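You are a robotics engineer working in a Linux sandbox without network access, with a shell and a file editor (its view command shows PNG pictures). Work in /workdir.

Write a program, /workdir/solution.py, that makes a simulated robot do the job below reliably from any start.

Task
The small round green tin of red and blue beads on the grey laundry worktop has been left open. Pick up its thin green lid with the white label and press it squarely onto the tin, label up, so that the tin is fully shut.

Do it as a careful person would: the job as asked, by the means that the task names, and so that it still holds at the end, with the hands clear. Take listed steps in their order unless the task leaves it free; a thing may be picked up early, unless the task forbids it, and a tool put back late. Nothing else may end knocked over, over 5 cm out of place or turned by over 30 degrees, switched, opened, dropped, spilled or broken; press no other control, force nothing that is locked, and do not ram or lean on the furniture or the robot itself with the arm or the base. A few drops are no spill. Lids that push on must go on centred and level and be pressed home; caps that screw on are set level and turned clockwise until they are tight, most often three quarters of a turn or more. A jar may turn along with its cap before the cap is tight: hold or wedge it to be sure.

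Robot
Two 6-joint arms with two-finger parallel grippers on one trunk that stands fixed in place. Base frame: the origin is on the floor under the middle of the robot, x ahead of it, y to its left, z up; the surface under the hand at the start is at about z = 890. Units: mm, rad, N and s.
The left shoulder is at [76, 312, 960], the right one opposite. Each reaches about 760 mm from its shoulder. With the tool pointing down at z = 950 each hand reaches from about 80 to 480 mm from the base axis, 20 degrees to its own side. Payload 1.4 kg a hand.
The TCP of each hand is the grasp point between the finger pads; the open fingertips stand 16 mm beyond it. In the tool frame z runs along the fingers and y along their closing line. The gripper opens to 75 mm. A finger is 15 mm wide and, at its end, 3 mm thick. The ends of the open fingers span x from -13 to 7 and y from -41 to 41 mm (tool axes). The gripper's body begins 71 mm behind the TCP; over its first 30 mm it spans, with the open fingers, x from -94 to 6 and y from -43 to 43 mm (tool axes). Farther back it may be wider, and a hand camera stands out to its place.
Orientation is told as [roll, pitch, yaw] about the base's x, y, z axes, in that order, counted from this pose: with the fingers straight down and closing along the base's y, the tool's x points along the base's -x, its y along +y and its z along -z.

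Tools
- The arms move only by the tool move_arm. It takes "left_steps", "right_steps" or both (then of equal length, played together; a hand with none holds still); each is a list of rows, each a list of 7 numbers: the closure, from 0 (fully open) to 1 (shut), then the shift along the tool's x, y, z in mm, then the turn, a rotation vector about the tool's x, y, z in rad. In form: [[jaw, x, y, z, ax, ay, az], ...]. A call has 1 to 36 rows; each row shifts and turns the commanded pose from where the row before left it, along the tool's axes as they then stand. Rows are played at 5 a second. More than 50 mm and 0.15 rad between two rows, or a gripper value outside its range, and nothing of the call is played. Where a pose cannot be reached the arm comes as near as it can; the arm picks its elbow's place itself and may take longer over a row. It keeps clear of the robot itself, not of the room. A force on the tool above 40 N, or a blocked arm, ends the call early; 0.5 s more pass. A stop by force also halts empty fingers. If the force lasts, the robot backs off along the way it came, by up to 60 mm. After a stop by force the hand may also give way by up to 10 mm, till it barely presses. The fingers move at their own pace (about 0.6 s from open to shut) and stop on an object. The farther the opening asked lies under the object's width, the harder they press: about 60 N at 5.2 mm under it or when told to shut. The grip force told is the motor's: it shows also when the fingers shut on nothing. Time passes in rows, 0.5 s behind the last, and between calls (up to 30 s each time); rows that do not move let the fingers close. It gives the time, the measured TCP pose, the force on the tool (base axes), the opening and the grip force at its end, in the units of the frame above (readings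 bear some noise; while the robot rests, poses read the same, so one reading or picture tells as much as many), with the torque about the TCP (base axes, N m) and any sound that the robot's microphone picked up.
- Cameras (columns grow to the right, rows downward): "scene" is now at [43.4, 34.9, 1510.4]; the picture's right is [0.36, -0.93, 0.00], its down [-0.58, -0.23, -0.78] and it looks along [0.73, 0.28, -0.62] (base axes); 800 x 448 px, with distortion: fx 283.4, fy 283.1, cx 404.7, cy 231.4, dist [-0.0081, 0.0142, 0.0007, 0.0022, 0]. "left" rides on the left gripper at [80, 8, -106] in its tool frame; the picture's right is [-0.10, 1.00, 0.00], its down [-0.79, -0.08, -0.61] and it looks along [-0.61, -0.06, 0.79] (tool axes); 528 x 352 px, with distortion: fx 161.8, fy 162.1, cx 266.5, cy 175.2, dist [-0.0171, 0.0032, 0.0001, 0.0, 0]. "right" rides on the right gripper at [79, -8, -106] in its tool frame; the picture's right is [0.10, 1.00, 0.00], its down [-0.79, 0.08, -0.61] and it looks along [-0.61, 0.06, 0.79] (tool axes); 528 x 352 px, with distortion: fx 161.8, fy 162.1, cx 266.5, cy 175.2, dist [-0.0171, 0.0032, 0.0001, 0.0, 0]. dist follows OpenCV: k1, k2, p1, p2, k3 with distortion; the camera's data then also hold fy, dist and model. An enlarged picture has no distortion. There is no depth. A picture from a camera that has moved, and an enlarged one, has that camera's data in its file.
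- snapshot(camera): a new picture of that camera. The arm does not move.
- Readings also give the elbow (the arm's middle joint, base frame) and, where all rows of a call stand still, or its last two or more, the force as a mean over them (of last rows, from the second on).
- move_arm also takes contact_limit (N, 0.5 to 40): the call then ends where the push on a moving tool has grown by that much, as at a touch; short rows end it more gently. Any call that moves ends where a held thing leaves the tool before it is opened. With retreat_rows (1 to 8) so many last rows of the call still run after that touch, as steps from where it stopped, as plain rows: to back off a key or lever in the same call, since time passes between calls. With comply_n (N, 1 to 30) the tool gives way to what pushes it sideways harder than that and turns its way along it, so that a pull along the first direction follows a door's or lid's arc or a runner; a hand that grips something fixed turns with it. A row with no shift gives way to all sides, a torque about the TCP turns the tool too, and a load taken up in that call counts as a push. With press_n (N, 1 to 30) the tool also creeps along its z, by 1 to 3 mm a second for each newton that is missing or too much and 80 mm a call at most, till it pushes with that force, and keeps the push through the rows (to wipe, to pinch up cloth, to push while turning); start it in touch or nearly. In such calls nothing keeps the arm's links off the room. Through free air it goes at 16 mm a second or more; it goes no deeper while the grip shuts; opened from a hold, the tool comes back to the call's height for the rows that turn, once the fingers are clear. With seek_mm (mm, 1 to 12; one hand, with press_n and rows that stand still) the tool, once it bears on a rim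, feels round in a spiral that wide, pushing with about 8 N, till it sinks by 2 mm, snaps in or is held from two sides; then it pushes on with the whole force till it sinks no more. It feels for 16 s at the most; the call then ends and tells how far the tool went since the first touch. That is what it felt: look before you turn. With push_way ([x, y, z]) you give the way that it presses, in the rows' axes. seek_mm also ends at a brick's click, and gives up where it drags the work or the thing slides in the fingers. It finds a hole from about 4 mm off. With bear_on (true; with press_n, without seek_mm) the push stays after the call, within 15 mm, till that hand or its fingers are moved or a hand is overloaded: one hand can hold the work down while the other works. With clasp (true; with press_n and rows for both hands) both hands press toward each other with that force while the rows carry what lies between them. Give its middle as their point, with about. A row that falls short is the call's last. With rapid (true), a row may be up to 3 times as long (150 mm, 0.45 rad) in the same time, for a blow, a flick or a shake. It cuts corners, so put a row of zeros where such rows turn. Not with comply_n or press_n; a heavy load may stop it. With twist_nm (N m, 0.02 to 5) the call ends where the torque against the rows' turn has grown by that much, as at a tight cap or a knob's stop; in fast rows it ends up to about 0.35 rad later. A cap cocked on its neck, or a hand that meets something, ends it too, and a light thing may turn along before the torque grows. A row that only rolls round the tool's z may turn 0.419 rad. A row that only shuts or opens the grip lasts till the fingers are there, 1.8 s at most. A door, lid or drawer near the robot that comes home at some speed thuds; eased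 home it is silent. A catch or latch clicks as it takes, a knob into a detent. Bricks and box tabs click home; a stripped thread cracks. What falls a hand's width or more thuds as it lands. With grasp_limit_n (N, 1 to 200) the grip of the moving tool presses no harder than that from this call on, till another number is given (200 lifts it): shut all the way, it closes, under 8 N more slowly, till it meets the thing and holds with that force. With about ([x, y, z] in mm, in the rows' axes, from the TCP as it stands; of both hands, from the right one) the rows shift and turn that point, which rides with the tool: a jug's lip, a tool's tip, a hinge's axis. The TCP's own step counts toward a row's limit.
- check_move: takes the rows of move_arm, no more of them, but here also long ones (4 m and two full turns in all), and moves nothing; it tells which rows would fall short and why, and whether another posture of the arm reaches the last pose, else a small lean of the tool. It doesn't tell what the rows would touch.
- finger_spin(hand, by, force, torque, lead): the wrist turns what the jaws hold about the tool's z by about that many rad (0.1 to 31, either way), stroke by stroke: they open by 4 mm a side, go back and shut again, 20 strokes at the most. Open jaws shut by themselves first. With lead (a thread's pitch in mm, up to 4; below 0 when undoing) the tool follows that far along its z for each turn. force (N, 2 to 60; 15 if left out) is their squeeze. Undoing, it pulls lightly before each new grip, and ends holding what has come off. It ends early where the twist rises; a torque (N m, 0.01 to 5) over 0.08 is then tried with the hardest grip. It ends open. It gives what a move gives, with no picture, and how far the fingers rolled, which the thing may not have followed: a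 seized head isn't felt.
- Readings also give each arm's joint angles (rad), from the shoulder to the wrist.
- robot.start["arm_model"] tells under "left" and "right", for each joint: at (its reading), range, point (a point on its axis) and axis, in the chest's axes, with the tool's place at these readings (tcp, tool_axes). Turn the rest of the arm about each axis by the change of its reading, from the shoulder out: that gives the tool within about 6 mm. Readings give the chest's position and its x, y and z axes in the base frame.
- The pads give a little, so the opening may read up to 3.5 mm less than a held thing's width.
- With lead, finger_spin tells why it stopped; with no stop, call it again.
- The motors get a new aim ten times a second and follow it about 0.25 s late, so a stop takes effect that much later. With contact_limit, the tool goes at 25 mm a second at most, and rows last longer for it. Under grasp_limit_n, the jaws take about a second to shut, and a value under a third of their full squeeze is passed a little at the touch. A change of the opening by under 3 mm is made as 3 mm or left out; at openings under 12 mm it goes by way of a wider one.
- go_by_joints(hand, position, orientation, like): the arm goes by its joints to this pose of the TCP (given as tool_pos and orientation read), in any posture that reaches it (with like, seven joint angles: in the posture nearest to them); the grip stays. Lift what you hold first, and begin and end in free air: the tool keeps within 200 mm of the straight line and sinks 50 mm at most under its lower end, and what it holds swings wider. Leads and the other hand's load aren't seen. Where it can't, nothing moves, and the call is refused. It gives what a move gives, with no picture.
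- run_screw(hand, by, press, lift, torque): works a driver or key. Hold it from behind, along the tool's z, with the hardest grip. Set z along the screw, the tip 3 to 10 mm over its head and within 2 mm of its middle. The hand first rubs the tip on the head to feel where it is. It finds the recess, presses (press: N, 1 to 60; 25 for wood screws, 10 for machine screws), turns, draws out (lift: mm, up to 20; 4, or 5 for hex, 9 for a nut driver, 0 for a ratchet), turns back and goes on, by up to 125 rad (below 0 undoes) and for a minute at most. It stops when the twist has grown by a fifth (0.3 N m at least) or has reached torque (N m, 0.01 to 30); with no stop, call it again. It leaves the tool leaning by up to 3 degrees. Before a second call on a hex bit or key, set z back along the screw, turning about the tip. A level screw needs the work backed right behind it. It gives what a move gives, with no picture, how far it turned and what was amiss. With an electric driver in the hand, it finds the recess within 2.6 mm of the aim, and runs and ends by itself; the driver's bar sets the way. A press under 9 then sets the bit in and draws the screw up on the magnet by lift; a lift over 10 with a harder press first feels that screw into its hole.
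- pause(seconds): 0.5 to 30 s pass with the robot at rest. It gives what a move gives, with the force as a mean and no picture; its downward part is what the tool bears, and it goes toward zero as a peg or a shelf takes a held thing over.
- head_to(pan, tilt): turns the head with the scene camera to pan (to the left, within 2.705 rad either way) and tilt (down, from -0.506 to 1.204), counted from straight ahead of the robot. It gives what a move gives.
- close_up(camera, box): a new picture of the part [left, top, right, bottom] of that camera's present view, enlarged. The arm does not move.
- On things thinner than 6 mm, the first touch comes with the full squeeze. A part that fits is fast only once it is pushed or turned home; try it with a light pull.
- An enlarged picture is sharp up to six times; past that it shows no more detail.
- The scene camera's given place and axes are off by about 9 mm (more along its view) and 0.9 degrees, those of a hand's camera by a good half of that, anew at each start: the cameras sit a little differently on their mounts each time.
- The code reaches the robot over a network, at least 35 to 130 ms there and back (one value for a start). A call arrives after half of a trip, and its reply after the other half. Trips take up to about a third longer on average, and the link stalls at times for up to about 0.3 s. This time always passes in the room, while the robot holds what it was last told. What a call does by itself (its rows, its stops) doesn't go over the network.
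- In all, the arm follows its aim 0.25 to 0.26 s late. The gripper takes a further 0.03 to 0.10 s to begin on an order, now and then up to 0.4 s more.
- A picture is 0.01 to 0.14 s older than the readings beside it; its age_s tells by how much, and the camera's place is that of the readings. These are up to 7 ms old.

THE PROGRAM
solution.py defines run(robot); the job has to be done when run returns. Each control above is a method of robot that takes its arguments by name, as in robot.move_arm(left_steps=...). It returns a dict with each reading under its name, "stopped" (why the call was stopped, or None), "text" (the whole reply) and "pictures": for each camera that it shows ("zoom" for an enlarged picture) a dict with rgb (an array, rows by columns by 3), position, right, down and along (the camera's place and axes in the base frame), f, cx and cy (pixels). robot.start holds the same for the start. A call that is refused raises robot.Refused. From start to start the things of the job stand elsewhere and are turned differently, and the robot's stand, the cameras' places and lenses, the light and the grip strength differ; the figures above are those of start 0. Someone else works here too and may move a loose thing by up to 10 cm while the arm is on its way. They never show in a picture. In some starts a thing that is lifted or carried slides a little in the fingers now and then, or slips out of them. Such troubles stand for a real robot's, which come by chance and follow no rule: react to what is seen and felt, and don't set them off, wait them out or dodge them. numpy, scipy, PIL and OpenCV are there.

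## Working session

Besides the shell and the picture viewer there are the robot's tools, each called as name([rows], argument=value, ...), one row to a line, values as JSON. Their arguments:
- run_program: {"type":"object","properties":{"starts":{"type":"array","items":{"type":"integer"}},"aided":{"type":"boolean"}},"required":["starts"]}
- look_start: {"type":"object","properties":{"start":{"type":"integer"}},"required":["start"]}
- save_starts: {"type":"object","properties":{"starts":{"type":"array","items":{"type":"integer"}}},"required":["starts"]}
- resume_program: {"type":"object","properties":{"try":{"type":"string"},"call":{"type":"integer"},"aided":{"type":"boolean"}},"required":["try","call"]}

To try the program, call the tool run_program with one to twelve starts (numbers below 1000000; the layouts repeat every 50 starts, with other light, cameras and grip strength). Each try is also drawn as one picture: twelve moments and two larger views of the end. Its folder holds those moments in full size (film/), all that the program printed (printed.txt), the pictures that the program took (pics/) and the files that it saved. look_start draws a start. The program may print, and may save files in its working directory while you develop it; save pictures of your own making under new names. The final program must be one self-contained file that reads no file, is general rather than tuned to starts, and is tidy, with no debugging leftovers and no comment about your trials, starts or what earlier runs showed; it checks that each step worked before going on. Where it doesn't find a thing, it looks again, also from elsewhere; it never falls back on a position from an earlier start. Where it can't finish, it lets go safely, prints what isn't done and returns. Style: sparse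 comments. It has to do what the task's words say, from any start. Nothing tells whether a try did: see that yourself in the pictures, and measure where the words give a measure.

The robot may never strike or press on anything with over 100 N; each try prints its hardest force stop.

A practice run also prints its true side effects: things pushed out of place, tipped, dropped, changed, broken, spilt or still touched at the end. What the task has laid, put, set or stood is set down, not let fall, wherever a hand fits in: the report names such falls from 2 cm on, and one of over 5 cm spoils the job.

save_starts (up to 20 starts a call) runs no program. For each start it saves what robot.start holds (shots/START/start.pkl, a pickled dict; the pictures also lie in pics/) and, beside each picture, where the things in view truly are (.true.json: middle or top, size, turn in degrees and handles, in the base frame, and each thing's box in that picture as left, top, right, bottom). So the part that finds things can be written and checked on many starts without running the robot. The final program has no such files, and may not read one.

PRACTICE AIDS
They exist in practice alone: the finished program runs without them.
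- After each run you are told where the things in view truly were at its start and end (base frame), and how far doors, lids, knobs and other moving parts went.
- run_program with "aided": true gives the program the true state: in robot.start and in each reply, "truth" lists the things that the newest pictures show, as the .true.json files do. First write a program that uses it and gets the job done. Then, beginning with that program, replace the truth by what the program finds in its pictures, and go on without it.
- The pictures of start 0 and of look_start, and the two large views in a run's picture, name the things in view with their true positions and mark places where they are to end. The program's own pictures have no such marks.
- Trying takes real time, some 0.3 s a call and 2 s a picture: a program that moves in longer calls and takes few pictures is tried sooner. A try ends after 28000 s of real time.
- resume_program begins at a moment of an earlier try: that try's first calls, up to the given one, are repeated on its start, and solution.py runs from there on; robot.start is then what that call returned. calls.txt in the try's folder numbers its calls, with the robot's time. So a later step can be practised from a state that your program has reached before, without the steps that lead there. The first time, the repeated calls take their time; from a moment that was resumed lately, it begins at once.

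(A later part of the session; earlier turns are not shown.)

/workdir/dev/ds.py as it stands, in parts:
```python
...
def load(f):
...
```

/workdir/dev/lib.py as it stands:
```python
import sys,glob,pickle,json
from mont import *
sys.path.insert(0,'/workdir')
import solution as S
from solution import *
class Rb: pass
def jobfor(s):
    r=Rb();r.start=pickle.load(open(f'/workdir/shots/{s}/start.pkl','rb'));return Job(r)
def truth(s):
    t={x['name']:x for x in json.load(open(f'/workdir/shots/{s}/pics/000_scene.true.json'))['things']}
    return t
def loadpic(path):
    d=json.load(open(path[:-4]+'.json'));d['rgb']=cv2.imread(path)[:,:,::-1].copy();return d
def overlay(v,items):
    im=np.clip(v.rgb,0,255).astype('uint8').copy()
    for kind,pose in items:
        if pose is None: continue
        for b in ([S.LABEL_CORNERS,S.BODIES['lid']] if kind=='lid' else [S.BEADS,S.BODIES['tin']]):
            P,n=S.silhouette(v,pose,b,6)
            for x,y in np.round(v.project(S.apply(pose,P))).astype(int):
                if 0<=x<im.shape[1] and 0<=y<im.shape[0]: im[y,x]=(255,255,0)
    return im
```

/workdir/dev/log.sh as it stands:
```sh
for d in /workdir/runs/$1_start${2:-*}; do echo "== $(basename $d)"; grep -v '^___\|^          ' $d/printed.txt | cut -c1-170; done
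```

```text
                                                                                                                                                                                                                                                                                                                                                                                                                                                                                                                                                                                                                                                                                                                                                                                                                                                                                                                                                                                                                                                                                                                                                                                                                                                                                                                                                                                                                                                                                                                                                                                                                                                                                                                                                                                                                                                                                                                                                                                                                                                                                                                                                                                                                                                                                                                                                                                                                                                                                   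                                                               .

start 7: the program ran to its end; ended at 113 s after 107 calls; force stops 0; side effects: tin beads was pushed out of place; picture: runs/033_start7/film.png
truly, at the start (base frame, mm): small notions tin middle [596.0, -185.0, 899.0], turned 3.0 degrees; thimble middle [517.0, -250.0, 900.0], turned 90.0 degrees; sock middle [547.0, 345.0, 895.0], its own corners (two of the hem, then the upper outer ends) [[699.0, 463.0, 899.0], [497.0, 420.0, 892.0], [432.0, 182.0, 893.0], [511.0, 168.0, 894.0]], the middle of its top edge [576.0, 388.0, 892.0], 100% lying open; washing machine power button middle [304.0, -300.0, 760.0], slid to -0.0 (shut 0.0, open 2.0); laundry capsule middle [795.0, -233.0, 898.0], turned 151.0 degrees; notions tin lid middle [470.0, 20.0, 892.0], turned 90.0 degrees; laundry capsule middle [793.0, -172.0, 899.0], turned 131.0 degrees; washing machine program dial middle [296.0, -145.0, 776.0], turned to -0.0 degrees (shut 0.0, open 315.0); washing machine soap drawer middle [387.0, 36.0, 770.0], slid to 0.0 (shut 0.0, open 200.0); laundry capsule middle [800.0, -107.0, 898.0], turned 111.0 degrees; laundry capsule middle [793.0, -50.0, 899.0], turned 90.0 degrees
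truly, at the end (base frame, mm): small notions tin middle [650.0, -134.0, 899.0], turned 5.0 degrees; thimble middle [517.0, -250.0, 900.0], turned 90.0 degrees; sock middle [547.0, 345.0, 895.0], its own corners (two of the hem, then the upper outer ends) [[699.0, 463.0, 899.0], [497.0, 420.0, 892.0], [432.0, 182.0, 893.0], [511.0, 168.0, 894.0]], the middle of its top edge [576.0, 388.0, 892.0], 100% lying open; washing machine power button middle [304.0, -300.0, 760.0], slid to -0.0 (shut 0.0, open 2.0); washing machine start button middle [304.0, -405.0, 760.0], slid to -0.0 (shut 0.0, open 2.0); washing machine program dial middle [296.0, -145.0, 776.0], turned to -0.0 degrees (shut 0.0, open 315.0); washing machine soap drawer middle [387.0, 36.0, 770.0], slid to 0.0 (shut 0.0, open 200.0); notions tin lid middle [650.0, -134.0, 911.0], turned 58.0 degrees
truly, parts that move: washing machine power button slides from 0 (shut) to 2 (open) mm: -0 at the start, -0 to -0 on the way, -0 at the end; washing machine program dial turns from 0 (shut) to 315 (open) degrees: -0 at the start, -0 to -0 on the way, -0 at the end; washing machine soap drawer slides from 0 (shut) to 200 (open) mm: 0 at the start, 0 to 0 on the way, 0 at the end; washing machine start button slides from 0 (shut) to 2 (open) mm: -0 at the start, -0 to -0 on the way, -0 at the end; washer water valve turns from 0 (shut) to 90 (open) degrees: 0 at the start, 0 to 0 on the way, 0 at the end
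9
The lid has snapped home and the tin is shut.
                                                                                                                                                                                                                                                                                                                                                                                                                                                                                                                                                                                                                                                                                                                                                                                                                                                                                                                                                                                                                                                                                                                                                                                                                                                                                                                                                                                                                                                                                                                                                                                                                                                                                                                                                                                                                                                                                                                                                                                                                                                                                                                                                                                                                                                                                                                                                                                                                                                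                                                                                                  .

start 8: the program ran to its end; ended at 198 s after 171 calls; force stops 0; side effects: none; picture: runs/033_start8/film.png
truly, at the start (base frame, mm): small notions tin middle [604.0, 41.0, 899.0], turned 58.0 degrees; washing machine start button middle [354.0, -355.0, 760.0], slid to -0.0 (shut 0.0, open 2.0); washing machine power button middle [354.0, -250.0, 760.0], slid to -0.0 (shut 0.0, open 2.0); washing machine program dial middle [346.0, -95.0, 776.0], turned to -0.0 degrees (shut 0.0, open 315.0); washing machine soap drawer middle [437.0, 86.0, 770.0], slid to 0.0 (shut 0.0, open 200.0); thimble middle [567.0, -200.0, 900.0], turned 90.0 degrees; sock middle [597.0, 395.0, 895.0], its own corners (two of the hem, then the upper outer ends) [[749.0, 513.0, 899.0], [547.0, 470.0, 892.0], [482.0, 232.0, 893.0], [561.0, 218.0, 894.0]], the middle of its top edge [626.0, 438.0, 892.0], 100% lying open; notions tin lid middle [520.0, 70.0, 892.0], turned 90.0 degrees; right laundry door middle [377.0, 475.0, 476.0], turned to 0.0 degrees (shut 0.0, open 90.0)
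truly, at the end (base frame, mm): small notions tin middle [604.0, 41.0, 899.0], turned 58.0 degrees; washing machine power button middle [354.0, -250.0, 760.0], slid to -0.0 (shut 0.0, open 2.0); washing machine start button middle [354.0, -355.0, 760.0], slid to -0.0 (shut 0.0, open 2.0); washing machine program dial middle [346.0, -95.0, 776.0], turned to -0.0 degrees (shut 0.0, open 315.0); thimble middle [567.0, -200.0, 900.0], turned 90.0 degrees; sock middle [597.0, 395.0, 895.0], its own corners (two of the hem, then the upper outer ends) [[749.0, 513.0, 899.0], [547.0, 470.0, 892.0], [482.0, 232.0, 893.0], [561.0, 218.0, 894.0]], the middle of its top edge [626.0, 438.0, 892.0], 100% lying open; washing machine soap drawer middle [437.0, 86.0, 770.0], slid to 0.0 (shut 0.0, open 200.0); notions tin lid middle [655.0, 41.0, 902.0], turned 94.0 degrees
truly, parts that move: washing machine start button slides from 0 (shut) to 2 (open) mm: -0 at the start, -0 to -0 on the way, -0 at the end; washing machine power button slides from 0 (shut) to 2 (open) mm: -0 at the start, -0 to -0 on the way, -0 at the end; washing machine program dial turns from 0 (shut) to 315 (open) degrees: -0 at the start, -0 to -0 on the way, -0 at the end; washing machine soap drawer slides from 0 (shut) to 200 (open) mm: 0 at the start, 0 to 0 on the way, 0 at the end; right laundry door turns from 0 (shut) to 90 (open) degrees: 0 at the start, 0 to 0 on the way, 0 at the end; washer water valve turns from 0 (shut) to 90 (open) degrees: 0 at the start, 0 to 0 on the way, 0 at the end
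: the lid could not be pressed home on the tin.
                                                                                                                                                                                                                                                                                                                                                                                                                                                                                                                                                                                                                                                                                                                                                                                                                                                                                                                                                                                                                                                                                                                                                                                                                                                                                                                                                                                                                                                                                                                                                                                                                                                                                                                                                                                                                                                                                                                                                                                                                                                                                                                                                                                                                                                                                                                                                                                                                                                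                                                                                                  .

start 9: the program ran to its end; ended at 164 s after 193 calls; force stops 0; side effects: none; picture: runs/033_start9/film.png
truly, at the start (base frame, mm): small notions tin middle [515.0, 1.0, 899.0], turned -136.0 degrees; thimble middle [517.0, -200.0, 900.0], turned 90.0 degrees; sock middle [547.0, 395.0, 895.0], its own corners (two of the hem, then the upper outer ends) [[699.0, 513.0, 899.0], [497.0, 470.0, 892.0], [432.0, 232.0, 893.0], [511.0, 218.0, 894.0]], the middle of its top edge [576.0, 438.0, 892.0], 100% lying open; notions tin lid middle [470.0, 70.0, 892.0], turned 90.0 degrees; washing machine power button middle [304.0, -250.0, 760.0], slid to -0.0 (shut 0.0, open 2.0); washing machine start button middle [304.0, -355.0, 760.0], slid to -0.0 (shut 0.0, open 2.0); laundry capsule middle [795.0, -183.0, 898.0], turned 151.0 degrees; washing machine soap drawer middle [387.0, 86.0, 770.0], slid to 0.0 (shut 0.0, open 200.0); laundry capsule middle [793.0, -122.0, 899.0], turned 131.0 degrees; washing machine program dial middle [296.0, -95.0, 776.0], turned to -0.0 degrees (shut 0.0, open 315.0); laundry capsule middle [800.0, -57.0, 898.0], turned 111.0 degrees; laundry capsule middle [793.0, 0.0, 899.0], turned 90.0 degrees
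truly, at the end (base frame, mm): small notions tin middle [515.0, 1.0, 899.0], turned -136.0 degrees; sock middle [547.0, 395.0, 895.0], its own corners (two of the hem, then the upper outer ends) [[699.0, 513.0, 899.0], [497.0, 470.0, 892.0], [432.0, 232.0, 893.0], [511.0, 218.0, 894.0]], the middle of its top edge [576.0, 438.0, 892.0], 100% lying open; thimble middle [517.0, -200.0, 900.0], turned 90.0 degrees; washing machine start button middle [304.0, -355.0, 760.0], slid to -0.0 (shut 0.0, open 2.0); washing machine power button middle [304.0, -250.0, 760.0], slid to -0.0 (shut 0.0, open 2.0); notions tin lid middle [485.0, -45.0, 902.0], turned 79.0 degrees; washing machine program dial middle [296.0, -95.0, 776.0], turned to -0.0 degrees (shut 0.0, open 315.0); washing machine soap drawer middle [387.0, 86.0, 770.0], slid to 0.0 (shut 0.0, open 200.0)
truly, parts that move: washing machine power button slides from 0 (shut) to 2 (open) mm: -0 at the start, -0 to -0 on the way, -0 at the end; washing machine start button slides from 0 (shut) to 2 (open) mm: -0 at the start, -0 to -0 on the way, -0 at the end; washing machine soap drawer slides from 0 (shut) to 200 (open) mm: 0 at the start, 0 to 0 on the way, 0 at the end; washing machine program dial turns from 0 (shut) to 315 (open) degrees: -0 at the start, -0 to -0 on the way, -0 at the end; washer water valve turns from 0 (shut) to 90 (open) degrees: 0 at the start, 0 to 0 on the way, 0 at the end
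: the lid could not be pressed home on the tin.
                                                                                                                                                                                                                                                                                                                                                                                                                                                                                                                                                                                                                                                                                                                                                                                                                                                                                                                                                                                                                                                                                                                                                                                                                                                                                                                                                                                                                                                                                                                                                                                                                                                                                                                                                                                                                                                                                                                                                                                                                                                                                                                                                                                                                                                                                                                                                                                                                                                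                                                                                                  .

start 10: the program ran to its end; ended at 105 s after 104 calls; force stops 0; side effects: none; picture: runs/033_start10/film.png
truly, at the start (base frame, mm): small notions tin middle [562.0, -101.0, 899.0], turned -164.0 degrees; thimble middle [517.0, -250.0, 900.0], turned 90.0 degrees; sock middle [547.0, 345.0, 895.0], its own corners (two of the hem, then the upper outer ends) [[699.0, 463.0, 899.0], [497.0, 420.0, 892.0], [432.0, 182.0, 893.0], [511.0, 168.0, 894.0]], the middle of its top edge [576.0, 388.0, 892.0], 100% lying open; washing machine power button middle [304.0, -300.0, 760.0], slid to -0.0 (shut 0.0, open 2.0); laundry capsule middle [795.0, -233.0, 898.0], turned 151.0 degrees; notions tin lid middle [470.0, 20.0, 892.0], turned 90.0 degrees; washing machine start button middle [304.0, -405.0, 760.0], slid to -0.0 (shut 0.0, open 2.0); laundry capsule middle [793.0, -172.0, 899.0], turned 131.0 degrees; washing machine program dial middle [296.0, -145.0, 776.0], turned to -0.0 degrees (shut 0.0, open 315.0); washing machine soap drawer middle [387.0, 36.0, 770.0], slid to 0.0 (shut 0.0, open 200.0); laundry capsule middle [800.0, -107.0, 898.0], turned 111.0 degrees; laundry capsule middle [793.0, -50.0, 899.0], turned 90.0 degrees
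truly, at the end (base frame, mm): small notions tin middle [563.0, -100.0, 899.0], turned -164.0 degrees; thimble middle [517.0, -250.0, 900.0], turned 90.0 degrees; sock middle [547.0, 345.0, 895.0], its own corners (two of the hem, then the upper outer ends) [[699.0, 463.0, 899.0], [497.0, 420.0, 892.0], [432.0, 182.0, 893.0], [511.0, 168.0, 894.0]], the middle of its top edge [576.0, 388.0, 892.0], 100% lying open; washing machine power button middle [304.0, -300.0, 760.0], slid to -0.0 (shut 0.0, open 2.0); washing machine start button middle [304.0, -405.0, 760.0], slid to -0.0 (shut 0.0, open 2.0); washing machine program dial middle [296.0, -145.0, 776.0], turned to -0.0 degrees (shut 0.0, open 315.0); notions tin lid middle [563.0, -100.0, 911.0], turned 72.0 degrees; washing machine soap drawer middle [387.0, 36.0, 770.0], slid to 0.0 (shut 0.0, open 200.0)
truly, parts that move: washing machine power button slides from 0 (shut) to 2 (open) mm: -0 at the start, -0 to -0 on the way, -0 at the end; washing machine start button slides from 0 (shut) to 2 (open) mm: -0 at the start, -0 to -0 on the way, -0 at the end; washing machine program dial turns from 0 (shut) to 315 (open) degrees: -0 at the start, -0 to -0 on the way, -0 at the end; washing machine soap drawer slides from 0 (shut) to 200 (open) mm: 0 at the start, 0 to 0 on the way, 0 at the end; washer water valve turns from 0 (shut) to 90 (open) degrees: 0 at the start, 0 to 0 on the way, 0 at the end
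9
The lid has snapped home and the tin is shut.
                                                                                                                                                                                                                                                                                                                                                                                                                                                                                                                                                                                                                                                                                                                                                                                                                                                                                                                                                                                                                                                                                                                                                                                                                                                                                                                                                                                                                                                                                                                                                                                                                                                                                                                                                                                                                                                                                                                                                                                                                                                                                                                                                                                                                                                                                                                                                                                                                                                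                                                                                                  .

start 11: the program ran to its end; ended at 157 s after 163 calls; force stops 0; side effects: none; picture: runs/033_start11/film.png
truly, at the start (base frame, mm): small notions tin middle [626.0, 26.0, 899.0], turned -41.0 degrees; thimble middle [517.0, -200.0, 900.0], turned 90.0 degrees; sock middle [547.0, 395.0, 895.0], its own corners (two of the hem, then the upper outer ends) [[699.0, 513.0, 899.0], [497.0, 470.0, 892.0], [432.0, 232.0, 893.0], [511.0, 218.0, 894.0]], the middle of its top edge [576.0, 438.0, 892.0], 100% lying open; notions tin lid middle [470.0, 70.0, 892.0], turned 90.0 degrees; washing machine power button middle [304.0, -250.0, 760.0], slid to -0.0 (shut 0.0, open 2.0); washing machine start button middle [304.0, -355.0, 760.0], slid to -0.0 (shut 0.0, open 2.0); washing machine soap drawer middle [387.0, 86.0, 770.0], slid to 0.0 (shut 0.0, open 200.0); laundry capsule middle [795.0, -183.0, 898.0], turned 151.0 degrees; laundry capsule middle [793.0, -122.0, 899.0], turned 131.0 degrees; washing machine program dial middle [296.0, -95.0, 776.0], turned to -0.0 degrees (shut 0.0, open 315.0); laundry capsule middle [800.0, -57.0, 898.0], turned 111.0 degrees; laundry capsule middle [793.0, 0.0, 899.0], turned 90.0 degrees
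truly, at the end (base frame, mm): small notions tin middle [626.0, 25.0, 899.0], turned -42.0 degrees; sock middle [547.0, 395.0, 895.0], its own corners (two of the hem, then the upper outer ends) [[699.0, 513.0, 899.0], [497.0, 470.0, 892.0], [432.0, 232.0, 893.0], [511.0, 218.0, 894.0]], the middle of its top edge [576.0, 438.0, 892.0], 100% lying open; thimble middle [517.0, -200.0, 900.0], turned 90.0 degrees; washing machine start button middle [304.0, -355.0, 760.0], slid to -0.0 (shut 0.0, open 2.0); washing machine power button middle [304.0, -250.0, 760.0], slid to -0.0 (shut 0.0, open 2.0); washing machine program dial middle [296.0, -95.0, 776.0], turned to -0.0 degrees (shut 0.0, open 315.0); washing machine soap drawer middle [387.0, 86.0, 770.0], slid to 0.0 (shut 0.0, open 200.0); notions tin lid middle [626.0, 25.0, 911.0], turned 81.0 degrees
truly, parts that move: washing machine power button slides from 0 (shut) to 2 (open) mm: -0 at the start, -0 to -0 on the way, -0 at the end; washing machine start button slides from 0 (shut) to 2 (open) mm: -0 at the start, -0 to -0 on the way, -0 at the end; washing machine soap drawer slides from 0 (shut) to 200 (open) mm: 0 at the start, 0 to 0 on the way, 0 at the end; washing machine program dial turns from 0 (shut) to 315 (open) degrees: -0 at the start, -0 to -0 on the way, -0 at the end; washer water valve turns from 0 (shut) to 90 (open) degrees: 0 at the start, 0 to 0 on the way, 0 at the end
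4
The lid has snapped home and the tin is shut.
                                                                                                                                                                                                                                                                                                                                                                                                                                                                                                                                                                                                                                                                                                                                                                                                                                                                                                                                                                                                                                                                                                                                                                                                                                                                                                                                                                                                                                                                                                                                                                                                                                                                                                                                                                                                                                                                                                                                                                                                                                                                                                                                                                                                                                                                                                                                                                                                                                                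                                                                                                  .
```

```bash
cd /workdir/dev; sh log.sh 033 7 | cut -c1-150; for s in 4 6 9; do sh log.sh 033 $s | sed -n '/DROP/,$p' | grep -v hover | head -24 | cut -c1-130; done
```

```text
== 033_start7
  scene tin [ 589. -189.  907.] 0.9
  scene lid [463.  16. 894.] 0.81
  mount [-2.3  2.8  4.1]
  mount [-2.3  2.8  4. ]
  plan right [28.  0.] lid [467.  31. 899.] tin [ 590. -177.  912.]
    hover [11.3 -2.3] h 33.0 askew 2.6 sh 0.93 elbow 1.24 gap [  8.5  -2.3 -33. ] TRUE [ -30.9 -238.6   18.5]
    hover [1.6 1.4] h 13.3 askew 0.3 sh 0.93 elbow 1.25 gap [  0.2   1.4 -13.3] TRUE [ -31.1 -238.6   18.5]
    hover [-1.9  1.4] h 17.0 askew 0.2 sh 0.94 elbow 1.24 gap [ -3.6   1.4 -17. ] TRUE [ -31.7 -238.5   18.5]
    hover [-0.5  1.1] h 15.2 askew 0.4 sh 0.93 elbow 1.24 gap [ -2.    1.1 -15.2] TRUE [ -32.3 -238.5   18.5]
   down tip-lid [ 1.5 -1.   0. ] n [0.1 0.1] z 904.1 sh 0.93 w 67.1 0.1 F [0.8 0.3 1.1]
   down tip-lid [ 1.6 -1.  -1.6] n [0.1 0.1] z 903.8 sh 0.93 w 67.1 0.1 F [1.4 0.5 1.5]
   down tip-lid [ 0.9 -0.8 -3.5] n [0.1 0. ] z 903.6 sh 0.93 w 67.1 0.1 F [-2.2 -2.2  1.6]
   down tip-lid [ 0.9 -0.9 -3.5] n [0.2 0.1] z 903.1 sh 0.93 w 67.1 0.0 F [-9.1 -7.8 -0.8]
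   hold tip-lid [ 0.9 -0.1 -3.5] n [0.1 0. ] z 903.4 sh 0.91 w 57.7 35.9
   hold tip-lid [ 1.1 -0.1 -3.4] n [-3.3  0.2] z 934.2 sh 0.92 w 57.7 35.6
    hover [ 3.7 -7.3] h 12.2 askew 1.0 sh 0.92 elbow 1.03 gap [  3.   -7.3 -12.2] TRUE [  3.6  -6.9 -14.5]
    hover [0.1 0.1] h 18.0 askew 0.4 sh 0.94 elbow 0.97 gap [ -0.8   0.1 -18. ] TRUE [ -1.    0.2 -20.5]
   lean 0.0 pitch 28.1 tin [ 598. -183.  917.]
DROP (-35, 0)
Starting over: test drop.
  scene tin [ 644. -139.  907.] 0.9
  scene lid [ 545. -194.  894.] 0.84
  plan right [38.  0.] lid [ 554. -188.  898.] tin [ 654. -132.  911.]
    hover [9.1 0.6] h 35.9 askew 2.7 sh 0.91 elbow 1.64 gap [  6.1   0.6 -35.9] TRUE [108.3  33.7  18.5]
    hover [0.8 0.2] h 16.9 askew 0.4 sh 0.92 elbow 1.67 gap [ -1.    0.2 -16.9] TRUE [108.2  33.9  18.5]
   down tip-lid [-1.1  0.6 -2.4] n [-0.   0.1] z 905.3 sh 0.93 w 67.1 0.1 F [-4.1 -0.8  0.1]
   down tip-lid [-1.6  0.6 -3.6] n [-0.   0.1] z 904.9 sh 0.91 w 67.1 0.0 F [-4.7  0.   1.5]
   down tip-lid [-1.5  0.6 -3.6] n [0.  0.1] z 904.7 sh 0.90 w 67.1 0.1 F [-5.2 -1.7  0.7]
   hold tip-lid [-1.4  0.1 -3.7] n [0.1 0.1] z 904.9 sh 0.87 w 58.9 34.6
   hold tip-lid [-1.2  0.1 -3.8] n [-3.  -0.1] z 933.8 sh 0.88 w 58.9 30.9
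    hover [-2.9  5. ] h 6.8 askew 1.2 sh 0.87 elbow 0.8 gap [-3.2  5.  -6.8] TRUE [-3.7  5.2 -8.5]
    hover [ 0.6 -0.2] h 16.6 askew 0.2 sh 0.94 elbow 0.76 gap [ -0.1  -0.2 -16.6] TRUE [ -1.    0.3 -18.5]
   lean 0.0 pitch 38.0 tin [ 651. -128.  921.]
   hold tip-lid [-1.5  0.1 -3.7] n [ 0.2 -0.2] z 926.3 sh 0.85 w 58.9 30.5
    landed [ 0.4 -0.  -1.7] 0.6 TRUE [ 0.   0.  -1.5]
      press 17 lead [ 0.    0.13  0.08  0.23  0.   -0.  ] dq [ 1  1 -7  7  2 -2] False
   # 98.8 heard: snap
      press 22 lead [ 0.    0.16  0.11  0.29  0.01 -0.  ] dq [ 2 -4  6  7  3 -3] True
   seated? along 1.5 side 0.2 w -0.2 tilt 0.4 0.69
The lid has snapped home and the tin is shut.
DROP (18, 0)
Starting over: test drop.
  scene lid [661.   9. 894.] 0.21
  scene tin [607. -13. 907.] 0.92
  mount [-2.1  2.   6. ]
  mount [-2.1  2.   6. ]
Starting over: the hand's camera doesn't find the lid.
  scene lid [661.   9. 894.] 0.22
  scene tin [607. -13. 907.] 0.92
Starting over: the hand's camera doesn't find the lid.
  scene tin [607. -13. 907.] 0.92
  scene lid [659.  11. 894.] 0.32
Starting over: the hand's camera doesn't find the lid.
  scene lid [662.   8. 894.] 0.28
  scene tin [606. -13. 907.] 0.92
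Starting over: the hand's camera doesn't find the lid.
  scene tin [606. -13. 907.] 0.91
  scene lid [661.   9. 894.] 0.27
  scene tin [606. -12. 907.] 0.93
Starting over: the hand's camera doesn't find the lid.
Not done: the lid could not be pressed home on the tin.
DROP (0, 30)
Starting over: test drop.
  scene tin [640.  25. 907.] 0.87
  scene lid [684.  67. 894.] 0.29
Starting over: the hand's camera doesn't find the lid.
  scene tin [640.  25. 907.] 0.88
  scene lid [684.  67. 894.] 0.29
Starting over: the hand's camera doesn't find the lid.
  scene tin [640.  25. 907.] 0.87
  scene lid [684.  67. 894.] 0.3
Starting over: the hand's camera doesn't find the lid.
  scene tin [642.  25. 907.] 0.87
  scene lid [684.  67. 894.] 0.29
Starting over: the hand's camera doesn't find the lid.
  scene tin [640.  25. 907.] 0.88
  scene lid [684.  67. 894.] 0.3
Starting over: the hand's camera doesn't find the lid.
Not done: the lid could not be pressed home on the tin.
DROP (0, -45)
Starting over: test drop.
  scene tin [505.  10. 907.] 0.8
  scene lid [482. -36. 894.] 0.35
  mount [-1.3 -3.4  0.4]
  mount None
  mount [-1.3 -3.5  0.4]
Starting over: the hand's camera doesn't find the lid.
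  scene tin [505.  10. 907.] 0.79
  scene lid [482. -36. 894.] 0.35
Starting over: the hand's camera doesn't find the lid.
  scene tin [505.  10. 907.] 0.79
  scene lid [482. -36. 894.] 0.34
Starting over: the hand's camera doesn't find the lid.
  scene tin [505.  10. 907.] 0.79
  scene lid [482. -36. 894.] 0.35
Starting over: the hand's camera doesn't find the lid.
  scene tin [505.  10. 907.] 0.8
  scene lid [482. -36. 894.] 0.36
Starting over: the hand's camera doesn't find the lid.
Not done: the lid could not be pressed home on the tin.
```

View /workdir/runs/033_start4/film.png

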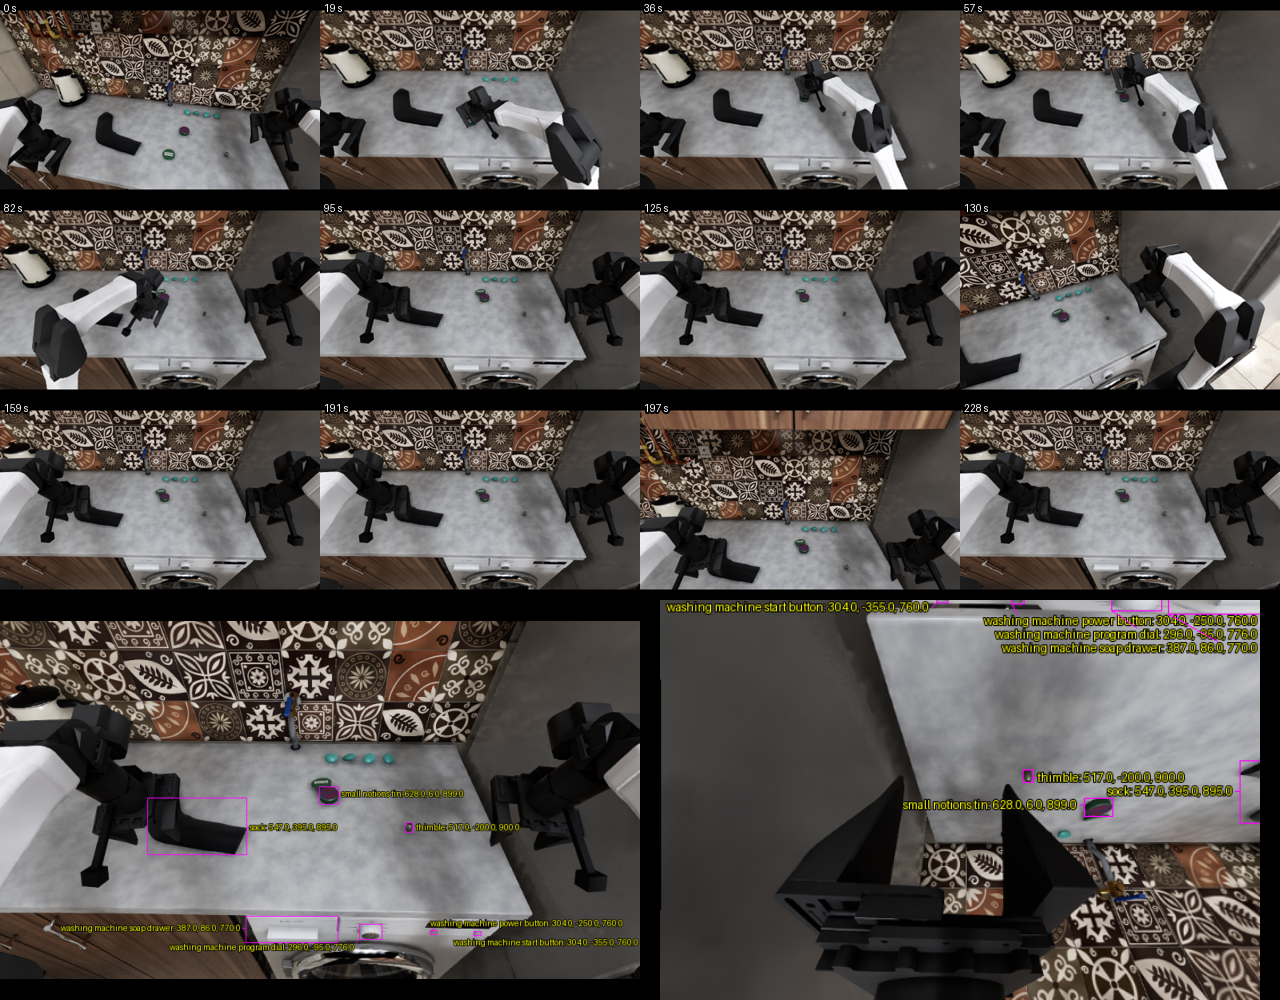

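```bash
cd /workdir/runs; ls 033_start7 | grep -v pkl; ls 033_start7/film; sed -n 40,66p 033_start7/calls.txt; cd ../dev; cat ds.py; python - <<'E'
import pickle,glob
for f in sorted(glob.glob('/workdir/runs/033_start7/m*.pkl')):
    d=pickle.load(open(f,'rb'));t=d['truth'];t=t['things'] if isinstance(t,dict) else t
    print(f[-8:],d['clock'],d['kind'],[(x['name'][-3:],x['centre']) for x in t if x['name'].endswith(('tin','lid'))])
E
```

```text
calls.txt
film
film.png
pics
printed.txt
solution.py
00_0s.png
01_7s.png
02_13s.png
03_25s.png
04_39s.png
05_49s.png
06_56s.png
07_68s.png
08_82s.png
09_99s.png
10_105s.png
11_113s.png
40 33.2 s move_arm
41 34.2 s pause
42 34.3 s close_up
43 35.4 s move_arm
44 36.4 s pause
45 36.5 s close_up
46 37.9 s move_arm
47 39.0 s pause
48 39.7 s move_arm
49 40.7 s move_arm
50 42.1 s move_arm
51 43.1 s pause
52 43.9 s move_arm
53 46.8 s move_arm
54 47.9 s pause
55 48.9 s head_to
56 49.0 s snapshot
57 49.2 s close_up
58 49.4 s close_up
59 56.4 s move_arm
60 57.4 s pause
61 57.5 s snapshot
62 57.5 s close_up
63 57.7 s snapshot
64 57.8 s close_up
65 60.2 s move_arm
66 61.3 s pause
from lib import *
def load(f):
    d=pickle.load(open(f,'rb'))
    d['picture']['rgb']=cv2.imdecode(d['picture']['rgb'],1)
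    for k in ('near','cover','seen','camera','mount'): d[k]=d[k] and Pose(*d[k])
    t=d['truth'] or []; t=t['things'] if isinstance(t,dict) else t
    d['at']={k:np.array(x['centre'])+UP*(2.5 if k=='lid' else 9) for x in t for k in('lid','tin') if x['name'].endswith(k)}
    if 'lid' in d['at'] and abs(d['at']['lid'][2]-894.5)<0.1: d['at']['lid'][2]=895
    d['file']=f
    return d
def dumps(pat): return [load(f) for f in sorted(glob.glob(f'/workdir/runs/{pat}/m*.pkl'))]
m001.pkl 9.3 lid [('tin', [596.0, -185.0, 899.0]), ('lid', [470.0, 20.0, 892.0])]
m002.pkl 9.3 tin [('tin', [596.0, -185.0, 899.0]), ('lid', [470.0, 20.0, 892.0])]
m003.pkl 12.9 lid [('tin', [596.0, -185.0, 899.0]), ('lid', [470.0, 20.0, 892.0])]
m004.pkl 15.3 lid [('tin', [596.0, -185.0, 899.0]), ('lid', [470.0, 20.0, 892.0])]
m005.pkl 16.5 lid [('tin', [596.0, -185.0, 899.0]), ('lid', [470.0, 20.0, 892.0])]
m006.pkl 17.5 lid [('tin', [596.0, -185.0, 899.0]), ('lid', [470.0, 20.0, 892.0])]
m007.pkl 20.0 lid [('tin', [596.0, -185.0, 899.0]), ('lid', [470.0, 20.0, 892.0])]
m008.pkl 21.0 lid [('tin', [596.0, -185.0, 899.0]), ('lid', [470.0, 20.0, 892.0])]
m009.pkl 21.9 lid [('tin', [596.0, -185.0, 899.0]), ('lid', [470.0, 20.0, 892.0])]
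m010.pkl 22.9 lid [('tin', [596.0, -185.0, 899.0]), ('lid', [470.0, 20.0, 892.0])]
m011.pkl 24.5 lid [('tin', [596.0, -185.0, 899.0]), ('lid', [471.0, 19.0, 893.0])]
m012.pkl 28.4 lid [('tin', [596.0, -185.0, 899.0]), ('lid', [473.0, 21.0, 921.0])]
m013.pkl 34.2 lid [('tin', [596.0, -185.0, 899.0]), ('lid', [591.0, -179.0, 925.0])]
m014.pkl 34.2 tin [('tin', [596.0, -185.0, 899.0]), ('lid', [591.0, -179.0, 925.0])]
m015.pkl 36.4 lid [('tin', [596.0, -185.0, 899.0]), ('lid', [597.0, -185.0, 931.0])]
m016.pkl 36.4 tin [('tin', [596.0, -185.0, 899.0]), ('lid', [597.0, -185.0, 931.0])]
m017.pkl 57.4 lid [('tin', [650.0, -135.0, 899.0]), ('lid', [552.0, -192.0, 892.0])]
m018.pkl 57.4 tin [('tin', [650.0, -135.0, 899.0]), ('lid', [552.0, -192.0, 892.0])]
m019.pkl 61.3 lid [('tin', [650.0, -135.0, 899.0]), ('lid', [552.0, -192.0, 892.0])]
m020.pkl 63.8 lid [('tin', [650.0, -135.0, 899.0]), ('lid', [552.0, -192.0, 892.0])]
m021.pkl 66.1 lid [('tin', [650.0, -135.0, 899.0]), ('lid', [552.0, -192.0, 892.0])]
m022.pkl 67.1 lid [('tin', [650.0, -135.0, 899.0]), ('lid', [552.0, -192.0, 892.0])]
m023.pkl 68.1 lid [('tin', [650.0, -135.0, 899.0]), ('lid', [552.0, -192.0, 892.0])]
m024.pkl 69.4 lid [('tin', [650.0, -135.0, 899.0]), ('lid', [553.0, -192.0, 893.0])]
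m025.pkl 72.3 lid [('tin', [650.0, -135.0, 899.0]), ('lid', [555.0, -191.0, 919.0])]
m026.pkl 76.1 lid [('tin', [650.0, -135.0, 899.0]), ('lid', [655.0, -139.0, 919.0])]
m027.pkl 76.1 tin [('tin', [650.0, -135.0, 899.0]), ('lid', [655.0, -139.0, 919.0])]
m028.pkl 79.8 lid [('tin', [650.0, -135.0, 899.0]), ('lid', [651.0, -135.0, 929.0])]
m029.pkl 79.8 tin [('tin', [650.0, -135.0, 899.0]), ('lid', [651.0, -135.0, 929.0])]
m030.pkl 83.5 lid [('tin', [650.0, -134.0, 899.0]), ('lid', [650.0, -134.0, 912.0])]
m031.pkl 83.5 tin [('tin', [650.0, -134.0, 899.0]), ('lid', [650.0, -134.0, 912.0])]
m032.pkl 103.0 lid [('tin', [650.0, -134.0, 899.0]), ('lid', [650.0, -134.0, 911.0])]
m033.pkl 103.0 tin [('tin', [650.0, -134.0, 899.0]), ('lid', [650.0, -134.0, 911.0])]
```

```bash
cd /workdir/dev; python - <<'E'
import cv2,numpy as np
ims=[cv2.imread(f'/workdir/runs/033_start7/film/{n}.png') for n in ('04_39s','05_49s')]
print(ims[0].shape)
cv2.imwrite('../pics/a.png',np.vstack([cv2.resize(i[60:330,250:750],None,fx=2,fy=2) for i in ims]))
E
cd ../runs; grep -l "" */printed.txt | wc -l; for d in 028_start13 027_start12; do echo $d; grep -v hover $d/printed.txt | head -20 | cut -c1-120; done
```

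```text
(400, 640, 3)
92
028_start13
  scene tin [660. -36. 907.] 0.91
  scene lid [589. -28. 894.] 0.87
  mount [ 0.8  4.4 -3. ] 0.03
  mount [ 0.9  4.4 -3. ] 0.02
  plan right [44.  0.] lid [572. -33. 897.] tin [644. -44. 909.]
   down tip-lid [ 3.1 -0.8 -3.9] n [0.1 0.2] z 898.9 sh 0.91 w 66.9 0.0 F [-7.1 -3.7  0.5]
   down tip-lid [ 3.1 -0.8 -3.9] n [0.2 0.1] z 898.6 sh 0.92 w 66.9 0.1 F [-3.8 -1.6  1.6]
   hold tip-lid [ 3.4  0.  -3.9] n [0.1 0.2] z 898.9 sh 0.88 w 58.2 32.9
   hold tip-lid [ 3.5  0.  -3.7] n [-2.7  0.2] z 929.6 sh 0.84 w 58.2 33.1
Starting over: a pose is out of the right arm's reach.
   seated? along 64.6 side -19.7 w 2.1 tilt 1.2 0.66
  set down at [540. -26. 899.]
  scene tin [731. -43. 907.] 0.91
  scene lid [560. -29. 894.] 0.87
  plan right [34.  0.] lid [545. -31. 897.] tin [712. -51. 910.]
   down tip-lid [-0.8  1.3 -3.4] n [0.1 0.1] z 898.8 sh 0.94 w 65.9 0.1 F [2.6 0.4 2.2]
   down tip-lid [-0.3  1.3 -3.4] n [0.1 0.1] z 898.7 sh 0.93 w 65.9 0.1 F [0.9 0.4 1.2]
   hold tip-lid [-0.3 -0.1 -3.5] n [0.1 0. ] z 898.6 sh 0.93 w 58.2 33.0
   hold tip-lid [-0.1 -0.1 -3.5] n [-3.3 -0. ] z 929.5 sh 0.91 w 58.2 32.6
Starting over: a pose is out of the right arm's reach.
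027_start12
  scene tin [534. -49. 908.] 0.91
  scene lid [618.  37. 895.] 0.88
  mount [ 0.3  2.2 -2.7] 0.1
  mount [ 0.3  2.2 -2.7] 0.1
  plan left [41.  0.] lid [622.  37. 902.] tin [555. -64. 908.]
   down tip-lid [ 2.8 -0.8 -5.3] n [ 0.1 -0.3] z 900.4 sh 0.85 w 67.0 0.1 F [1.2 0.3 1.4]
   down tip-lid [ 2.9 -0.8 -5.3] n [ 0.1 -0.3] z 900.3 sh 0.86 w 67.0 0.1 F [ 3.5 -1.   2.4]
   hold tip-lid [ 2.9 -0.3 -5.4] n [ 0.1 -0.3] z 899.9 sh 0.82 w 58.5 30.2
   hold tip-lid [ 3.2 -0.3 -5.2] n [-3.1 -0.2] z 933.3 sh 0.80 w 58.5 29.9
   lean 0.0 pitch 41.3 tin [533. -66. 914.]
   hold tip-lid [ 2.9 -0.3 -5.5] n [0.1 0.1] z 919.4 sh 0.82 w 58.5 30.3
   seated? no tin 0.3
    TRUE [-3.4  1.1 -0.5]
      press 16 lean 0.0 dq [ 1  4 -2  2 -1 -2] False
      press 23 lean 0.0 dq [ 0  5  1 -2  0 -1] False
   # 76.1 heard: snap
   # 76.1 stopped in row 15 (left hand): the arm was blocked; the commanded pose is now the measured one
      press 29 lean 0.1 dq [  1   4  18 -36   1  -6] True
   seated? along 8.9 side -0.9 w -0.2 tilt 1.0 0.68
  scene lid [555. -56. 895.] 0.89
```

View /workdir/pics/a.png

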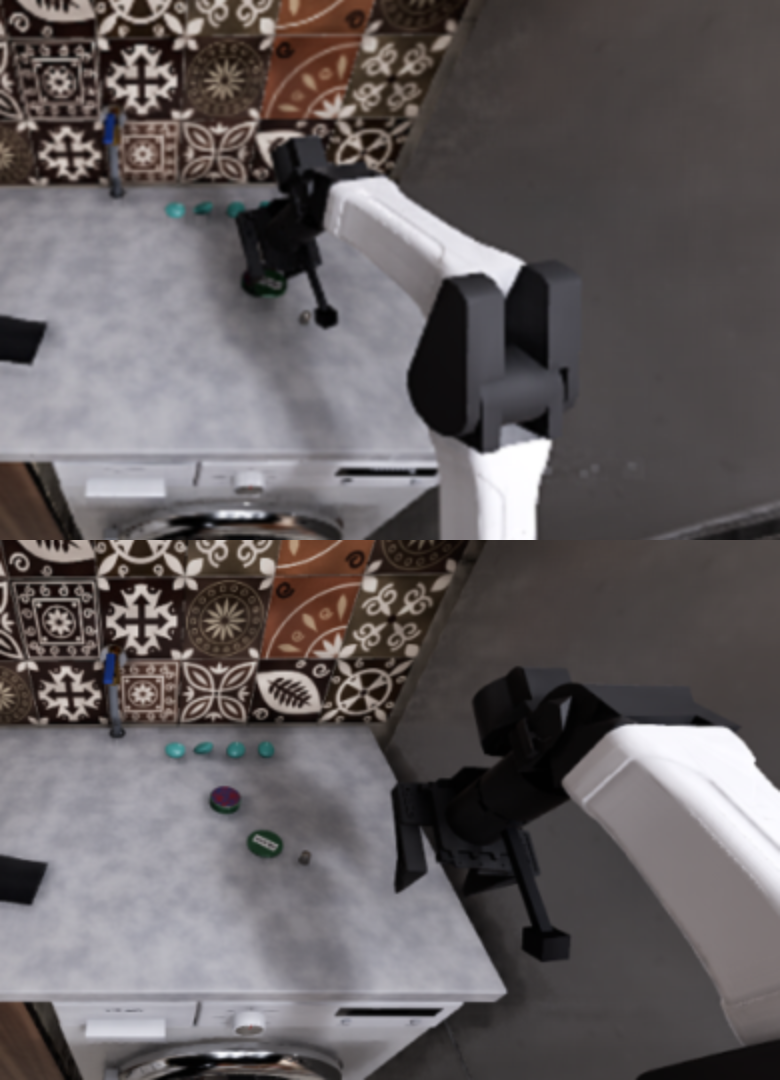

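```bash
cd /workdir; cat > solution.py <<'E'
def run(robot):
    print(robot.start["clock"], robot.start["right_tool_pos"])
E
grep -n '' runs/028_start13/calls.txt | sed -n '30,50p' | cut -d: -f2 | tr '\n' ';'
```

```text
30 32.5 s move_arm;31 32.6 s close_up;32 34.4 s move_arm;33 35.5 s pause;34 36.6 s pause;35 36.7 s close_up;36 38.9 s move_arm;37 40.0 s pause;38 40.1 s close_up;39 40.9 s close_up;40 44.0 s move_arm;41 45.1 s pause;42 46.5 s move_arm;43 47.6 s pause;44 48.7 s pause;45 50.1 s move_arm;46 51.2 s pause;47 52.2 s move_arm;48 53.6 s move_arm;49 54.7 s pause;50 56.3 s move_arm;
```

resume_program(try="033_start7", call=52)

```text
start 7: the program ran to its end; ended at 44 s after 0 calls; force stops 0; side effects: tin beads was pushed out of place; picture: runs/034_start7/film.png
truly, at the start (base frame, mm): small notions tin middle [596.0, -185.0, 899.0], turned 3.0 degrees; thimble middle [517.0, -250.0, 900.0], turned 90.0 degrees; sock middle [547.0, 345.0, 895.0], its own corners (two of the hem, then the upper outer ends) [[699.0, 463.0, 899.0], [497.0, 420.0, 892.0], [432.0, 182.0, 893.0], [511.0, 168.0, 894.0]], the middle of its top edge [576.0, 388.0, 892.0], 100% lying open; washing machine power button middle [304.0, -300.0, 760.0], slid to -0.0 (shut 0.0, open 2.0); laundry capsule middle [795.0, -233.0, 898.0], turned 151.0 degrees; notions tin lid middle [470.0, 20.0, 892.0], turned 90.0 degrees; laundry capsule middle [793.0, -172.0, 899.0], turned 131.0 degrees; washing machine program dial middle [296.0, -145.0, 776.0], turned to -0.0 degrees (shut 0.0, open 315.0); washing machine soap drawer middle [387.0, 36.0, 770.0], slid to 0.0 (shut 0.0, open 200.0); laundry capsule middle [800.0, -107.0, 898.0], turned 111.0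 degrees; laundry capsule middle [793.0, -50.0, 899.0], turned 90.0 degrees
truly, at the end (base frame, mm): small notions tin middle [650.0, -135.0, 899.0], turned 4.0 degrees; notions tin lid middle [552.0, -192.0, 892.0], turned 55.0 degrees; thimble middle [517.0, -250.0, 900.0], turned 90.0 degrees; laundry capsule middle [793.0, -172.0, 899.0], turned 131.0 degrees; laundry capsule middle [795.0, -233.0, 898.0], turned 151.0 degrees; laundry capsule middle [800.0, -107.0, 898.0], turned 111.0 degrees; sock middle [547.0, 345.0, 895.0], its own corners (two of the hem, then the upper outer ends) [[699.0, 463.0, 899.0], [497.0, 420.0, 892.0], [432.0, 182.0, 893.0], [511.0, 168.0, 894.0]], the middle of its top edge [576.0, 388.0, 892.0], 100% lying open; laundry capsule middle [793.0, -50.0, 899.0], turned 90.0 degrees; washing machine program dial middle [296.0, -145.0, 776.0], turned to -0.0 degrees (shut 0.0, open 315.0); washing machine power button middle [304.0, -300.0, 760.0], slid to -0.0 (shut 0.0, open 2.0); washing machine soap drawer middle [387.0, 36.0, 770.0], slid to 0.0 (shut 0.0, open 200.0); washer water valve middle [795.0, 70.0, 1078.0], turned to 0.0 degrees (shut 0.0, open 90.0); washing machine start button middle [304.0, -405.0, 760.0], slid to -0.0 (shut 0.0, open 2.0)
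truly, parts that move: washing machine power button slides from 0 (shut) to 2 (open) mm: -0 at the start, -0 to -0 on the way, -0 at the end; washing machine program dial turns from 0 (shut) to 315 (open) degrees: -0 at the start, -0 to -0 on the way, -0 at the end; washing machine soap drawer slides from 0 (shut) to 200 (open) mm: 0 at the start, 0 to 0 on the way, 0 at the end; washer water valve turns from 0 (shut) to 90 (open) degrees: 0 at the start, 0 to 0 on the way, 0 at the end; washing machine start button slides from 0 (shut) to 2 (open) mm: -0 at the start, -0 to -0 on the way, -0 at the end
43.9 [562.6, -189.6, 989.5]
```

resume_program(try="028_start13", call=50)

```text
start 13: the program ran to its end; ended at 56 s after 0 calls; force stops 0; side effects: none; picture: runs/035_start13/film.png
truly, at the start (base frame, mm): small notions tin middle [641.0, -37.0, 899.0], turned 71.0 degrees; washing machine power button middle [404.0, -350.0, 760.0], slid to -0.0 (shut 0.0, open 2.0); washing machine program dial middle [396.0, -195.0, 776.0], turned to -0.0 degrees (shut 0.0, open 315.0); washing machine start button middle [404.0, -455.0, 760.0], slid to -0.0 (shut 0.0, open 2.0); thimble middle [617.0, -300.0, 900.0], turned 90.0 degrees; sock middle [647.0, 295.0, 895.0], its own corners (two of the hem, then the upper outer ends) [[799.0, 413.0, 899.0], [597.0, 370.0, 892.0], [532.0, 132.0, 893.0], [611.0, 118.0, 894.0]], the middle of its top edge [676.0, 338.0, 892.0], 100% lying open; washing machine soap drawer middle [487.0, -14.0, 770.0], slid to 0.0 (shut 0.0, open 200.0); notions tin lid middle [570.0, -30.0, 892.0], turned 90.0 degrees; right laundry door middle [427.0, 375.0, 476.0], turned to 0.0 degrees (shut 0.0, open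 90.0)
truly, at the end (base frame, mm): small notions tin middle [710.0, -44.0, 899.0], turned 71.0 degrees; notions tin lid middle [542.0, -31.0, 892.0], turned 91.0 degrees; washing machine soap drawer middle [487.0, -14.0, 770.0], slid to 0.0 (shut 0.0, open 200.0); thimble middle [617.0, -300.0, 900.0], turned 90.0 degrees; washing machine program dial middle [396.0, -195.0, 776.0], turned to -0.0 degrees (shut 0.0, open 315.0); sock middle [647.0, 295.0, 895.0], its own corners (two of the hem, then the upper outer ends) [[799.0, 413.0, 899.0], [597.0, 370.0, 892.0], [532.0, 132.0, 893.0], [611.0, 118.0, 894.0]], the middle of its top edge [676.0, 338.0, 892.0], 100% lying open; washer water valve middle [895.0, 20.0, 1078.0], turned to 0.0 degrees (shut 0.0, open 90.0); laundry capsule middle [893.0, -100.0, 899.0], turned 90.0 degrees; laundry capsule middle [900.0, -157.0, 898.0], turned 111.0 degrees; laundry capsule middle [893.0, -222.0, 899.0], turned 131.0 degrees; washing machine power button middle [404.0, -350.0, 760.0], slid to -0.0 (shut 0.0, open 2.0); right laundry door middle [427.0, 375.0, 476.0], turned to 0.0 degrees (shut 0.0, open 90.0); laundry capsule middle [895.0, -283.0, 898.0], turned 151.0 degrees
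truly, parts that move: washing machine power button slides from 0 (shut) to 2 (open) mm: -0 at the start, -0 to -0 on the way, -0 at the end; washing machine program dial turns from 0 (shut) to 315 (open) degrees: -0 at the start, -0 to -0 on the way, -0 at the end; washing machine start button slides from 0 (shut) to 2 (open) mm: -0 at the start, -0 to -0 on the way, -0 at the end; washing machine soap drawer slides from 0 (shut) to 200 (open) mm: 0 at the start, 0 to 0 on the way, 0 at the end; right laundry door turns from 0 (shut) to 90 (open) degrees: 0 at the start, 0 to 0 on the way, 0 at the end; washer water valve turns from 0 (shut) to 90 (open) degrees: 0 at the start, 0 to 0 on the way, 0 at the end
56.3 [542.4, -28.3, 991.9]
```

resume_program(try="033_start7", call=49)

```text
start 7: the program ran to its end; ended at 41 s after 0 calls; force stops 0; side effects: tin beads was pushed out of place; picture: runs/036_start7/film.png
truly, at the start (base frame, mm): small notions tin middle [596.0, -185.0, 899.0], turned 3.0 degrees; thimble middle [517.0, -250.0, 900.0], turned 90.0 degrees; sock middle [547.0, 345.0, 895.0], its own corners (two of the hem, then the upper outer ends) [[699.0, 463.0, 899.0], [497.0, 420.0, 892.0], [432.0, 182.0, 893.0], [511.0, 168.0, 894.0]], the middle of its top edge [576.0, 388.0, 892.0], 100% lying open; washing machine power button middle [304.0, -300.0, 760.0], slid to -0.0 (shut 0.0, open 2.0); laundry capsule middle [795.0, -233.0, 898.0], turned 151.0 degrees; notions tin lid middle [470.0, 20.0, 892.0], turned 90.0 degrees; laundry capsule middle [793.0, -172.0, 899.0], turned 131.0 degrees; washing machine program dial middle [296.0, -145.0, 776.0], turned to -0.0 degrees (shut 0.0, open 315.0); washing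 machine soap drawer middle [387.0, 36.0, 770.0], slid to 0.0 (shut 0.0, open 200.0); laundry capsule middle [800.0, -107.0, 898.0], turned 111.0 degrees; laundry capsule middle [793.0, -50.0, 899.0], turned 90.0 degrees
truly, at the end (base frame, mm): small notions tin middle [647.0, -138.0, 899.0], turned 4.0 degrees; notions tin lid middle [552.0, -192.0, 893.0], turned 55.0 degrees; thimble middle [517.0, -250.0, 900.0], turned 90.0 degrees; laundry capsule middle [793.0, -172.0, 899.0], turned 131.0 degrees; laundry capsule middle [795.0, -233.0, 898.0], turned 151.0 degrees; laundry capsule middle [800.0, -107.0, 898.0], turned 111.0 degrees; sock middle [547.0, 345.0, 895.0], its own corners (two of the hem, then the upper outer ends) [[699.0, 463.0, 899.0], [497.0, 420.0, 892.0], [432.0, 182.0, 893.0], [511.0, 168.0, 894.0]], the middle of its top edge [576.0, 388.0, 892.0], 100% lying open; laundry capsule middle [793.0, -50.0, 899.0], turned 90.0 degrees; washing machine program dial middle [296.0, -145.0, 776.0], turned to -0.0 degrees (shut 0.0, open 315.0); washing machine power button middle [304.0, -300.0, 760.0], slid to -0.0 (shut 0.0, open 2.0); washing machine soap drawer middle [387.0, 36.0, 770.0], slid to 0.0 (shut 0.0, open 200.0); washer water valve middle [795.0, 70.0, 1078.0], turned to 0.0 degrees (shut 0.0, open 90.0); washing machine start button middle [304.0, -405.0, 760.0], slid to -0.0 (shut 0.0, open 2.0)
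truly, parts that move: washing machine power button slides from 0 (shut) to 2 (open) mm: -0 at the start, -0 to -0 on the way, -0 at the end; washing machine program dial turns from 0 (shut) to 315 (open) degrees: -0 at the start, -0 to -0 on the way, -0 at the end; washing machine soap drawer slides from 0 (shut) to 200 (open) mm: 0 at the start, 0 to 0 on the way, 0 at the end; washer water valve turns from 0 (shut) to 90 (open) degrees: 0 at the start, 0 to 0 on the way, 0 at the end; washing machine start button slides from 0 (shut) to 2 (open) mm: -0 at the start, -0 to -0 on the way, -0 at the end
40.7 [564.1, -189.6, 952.2]
```

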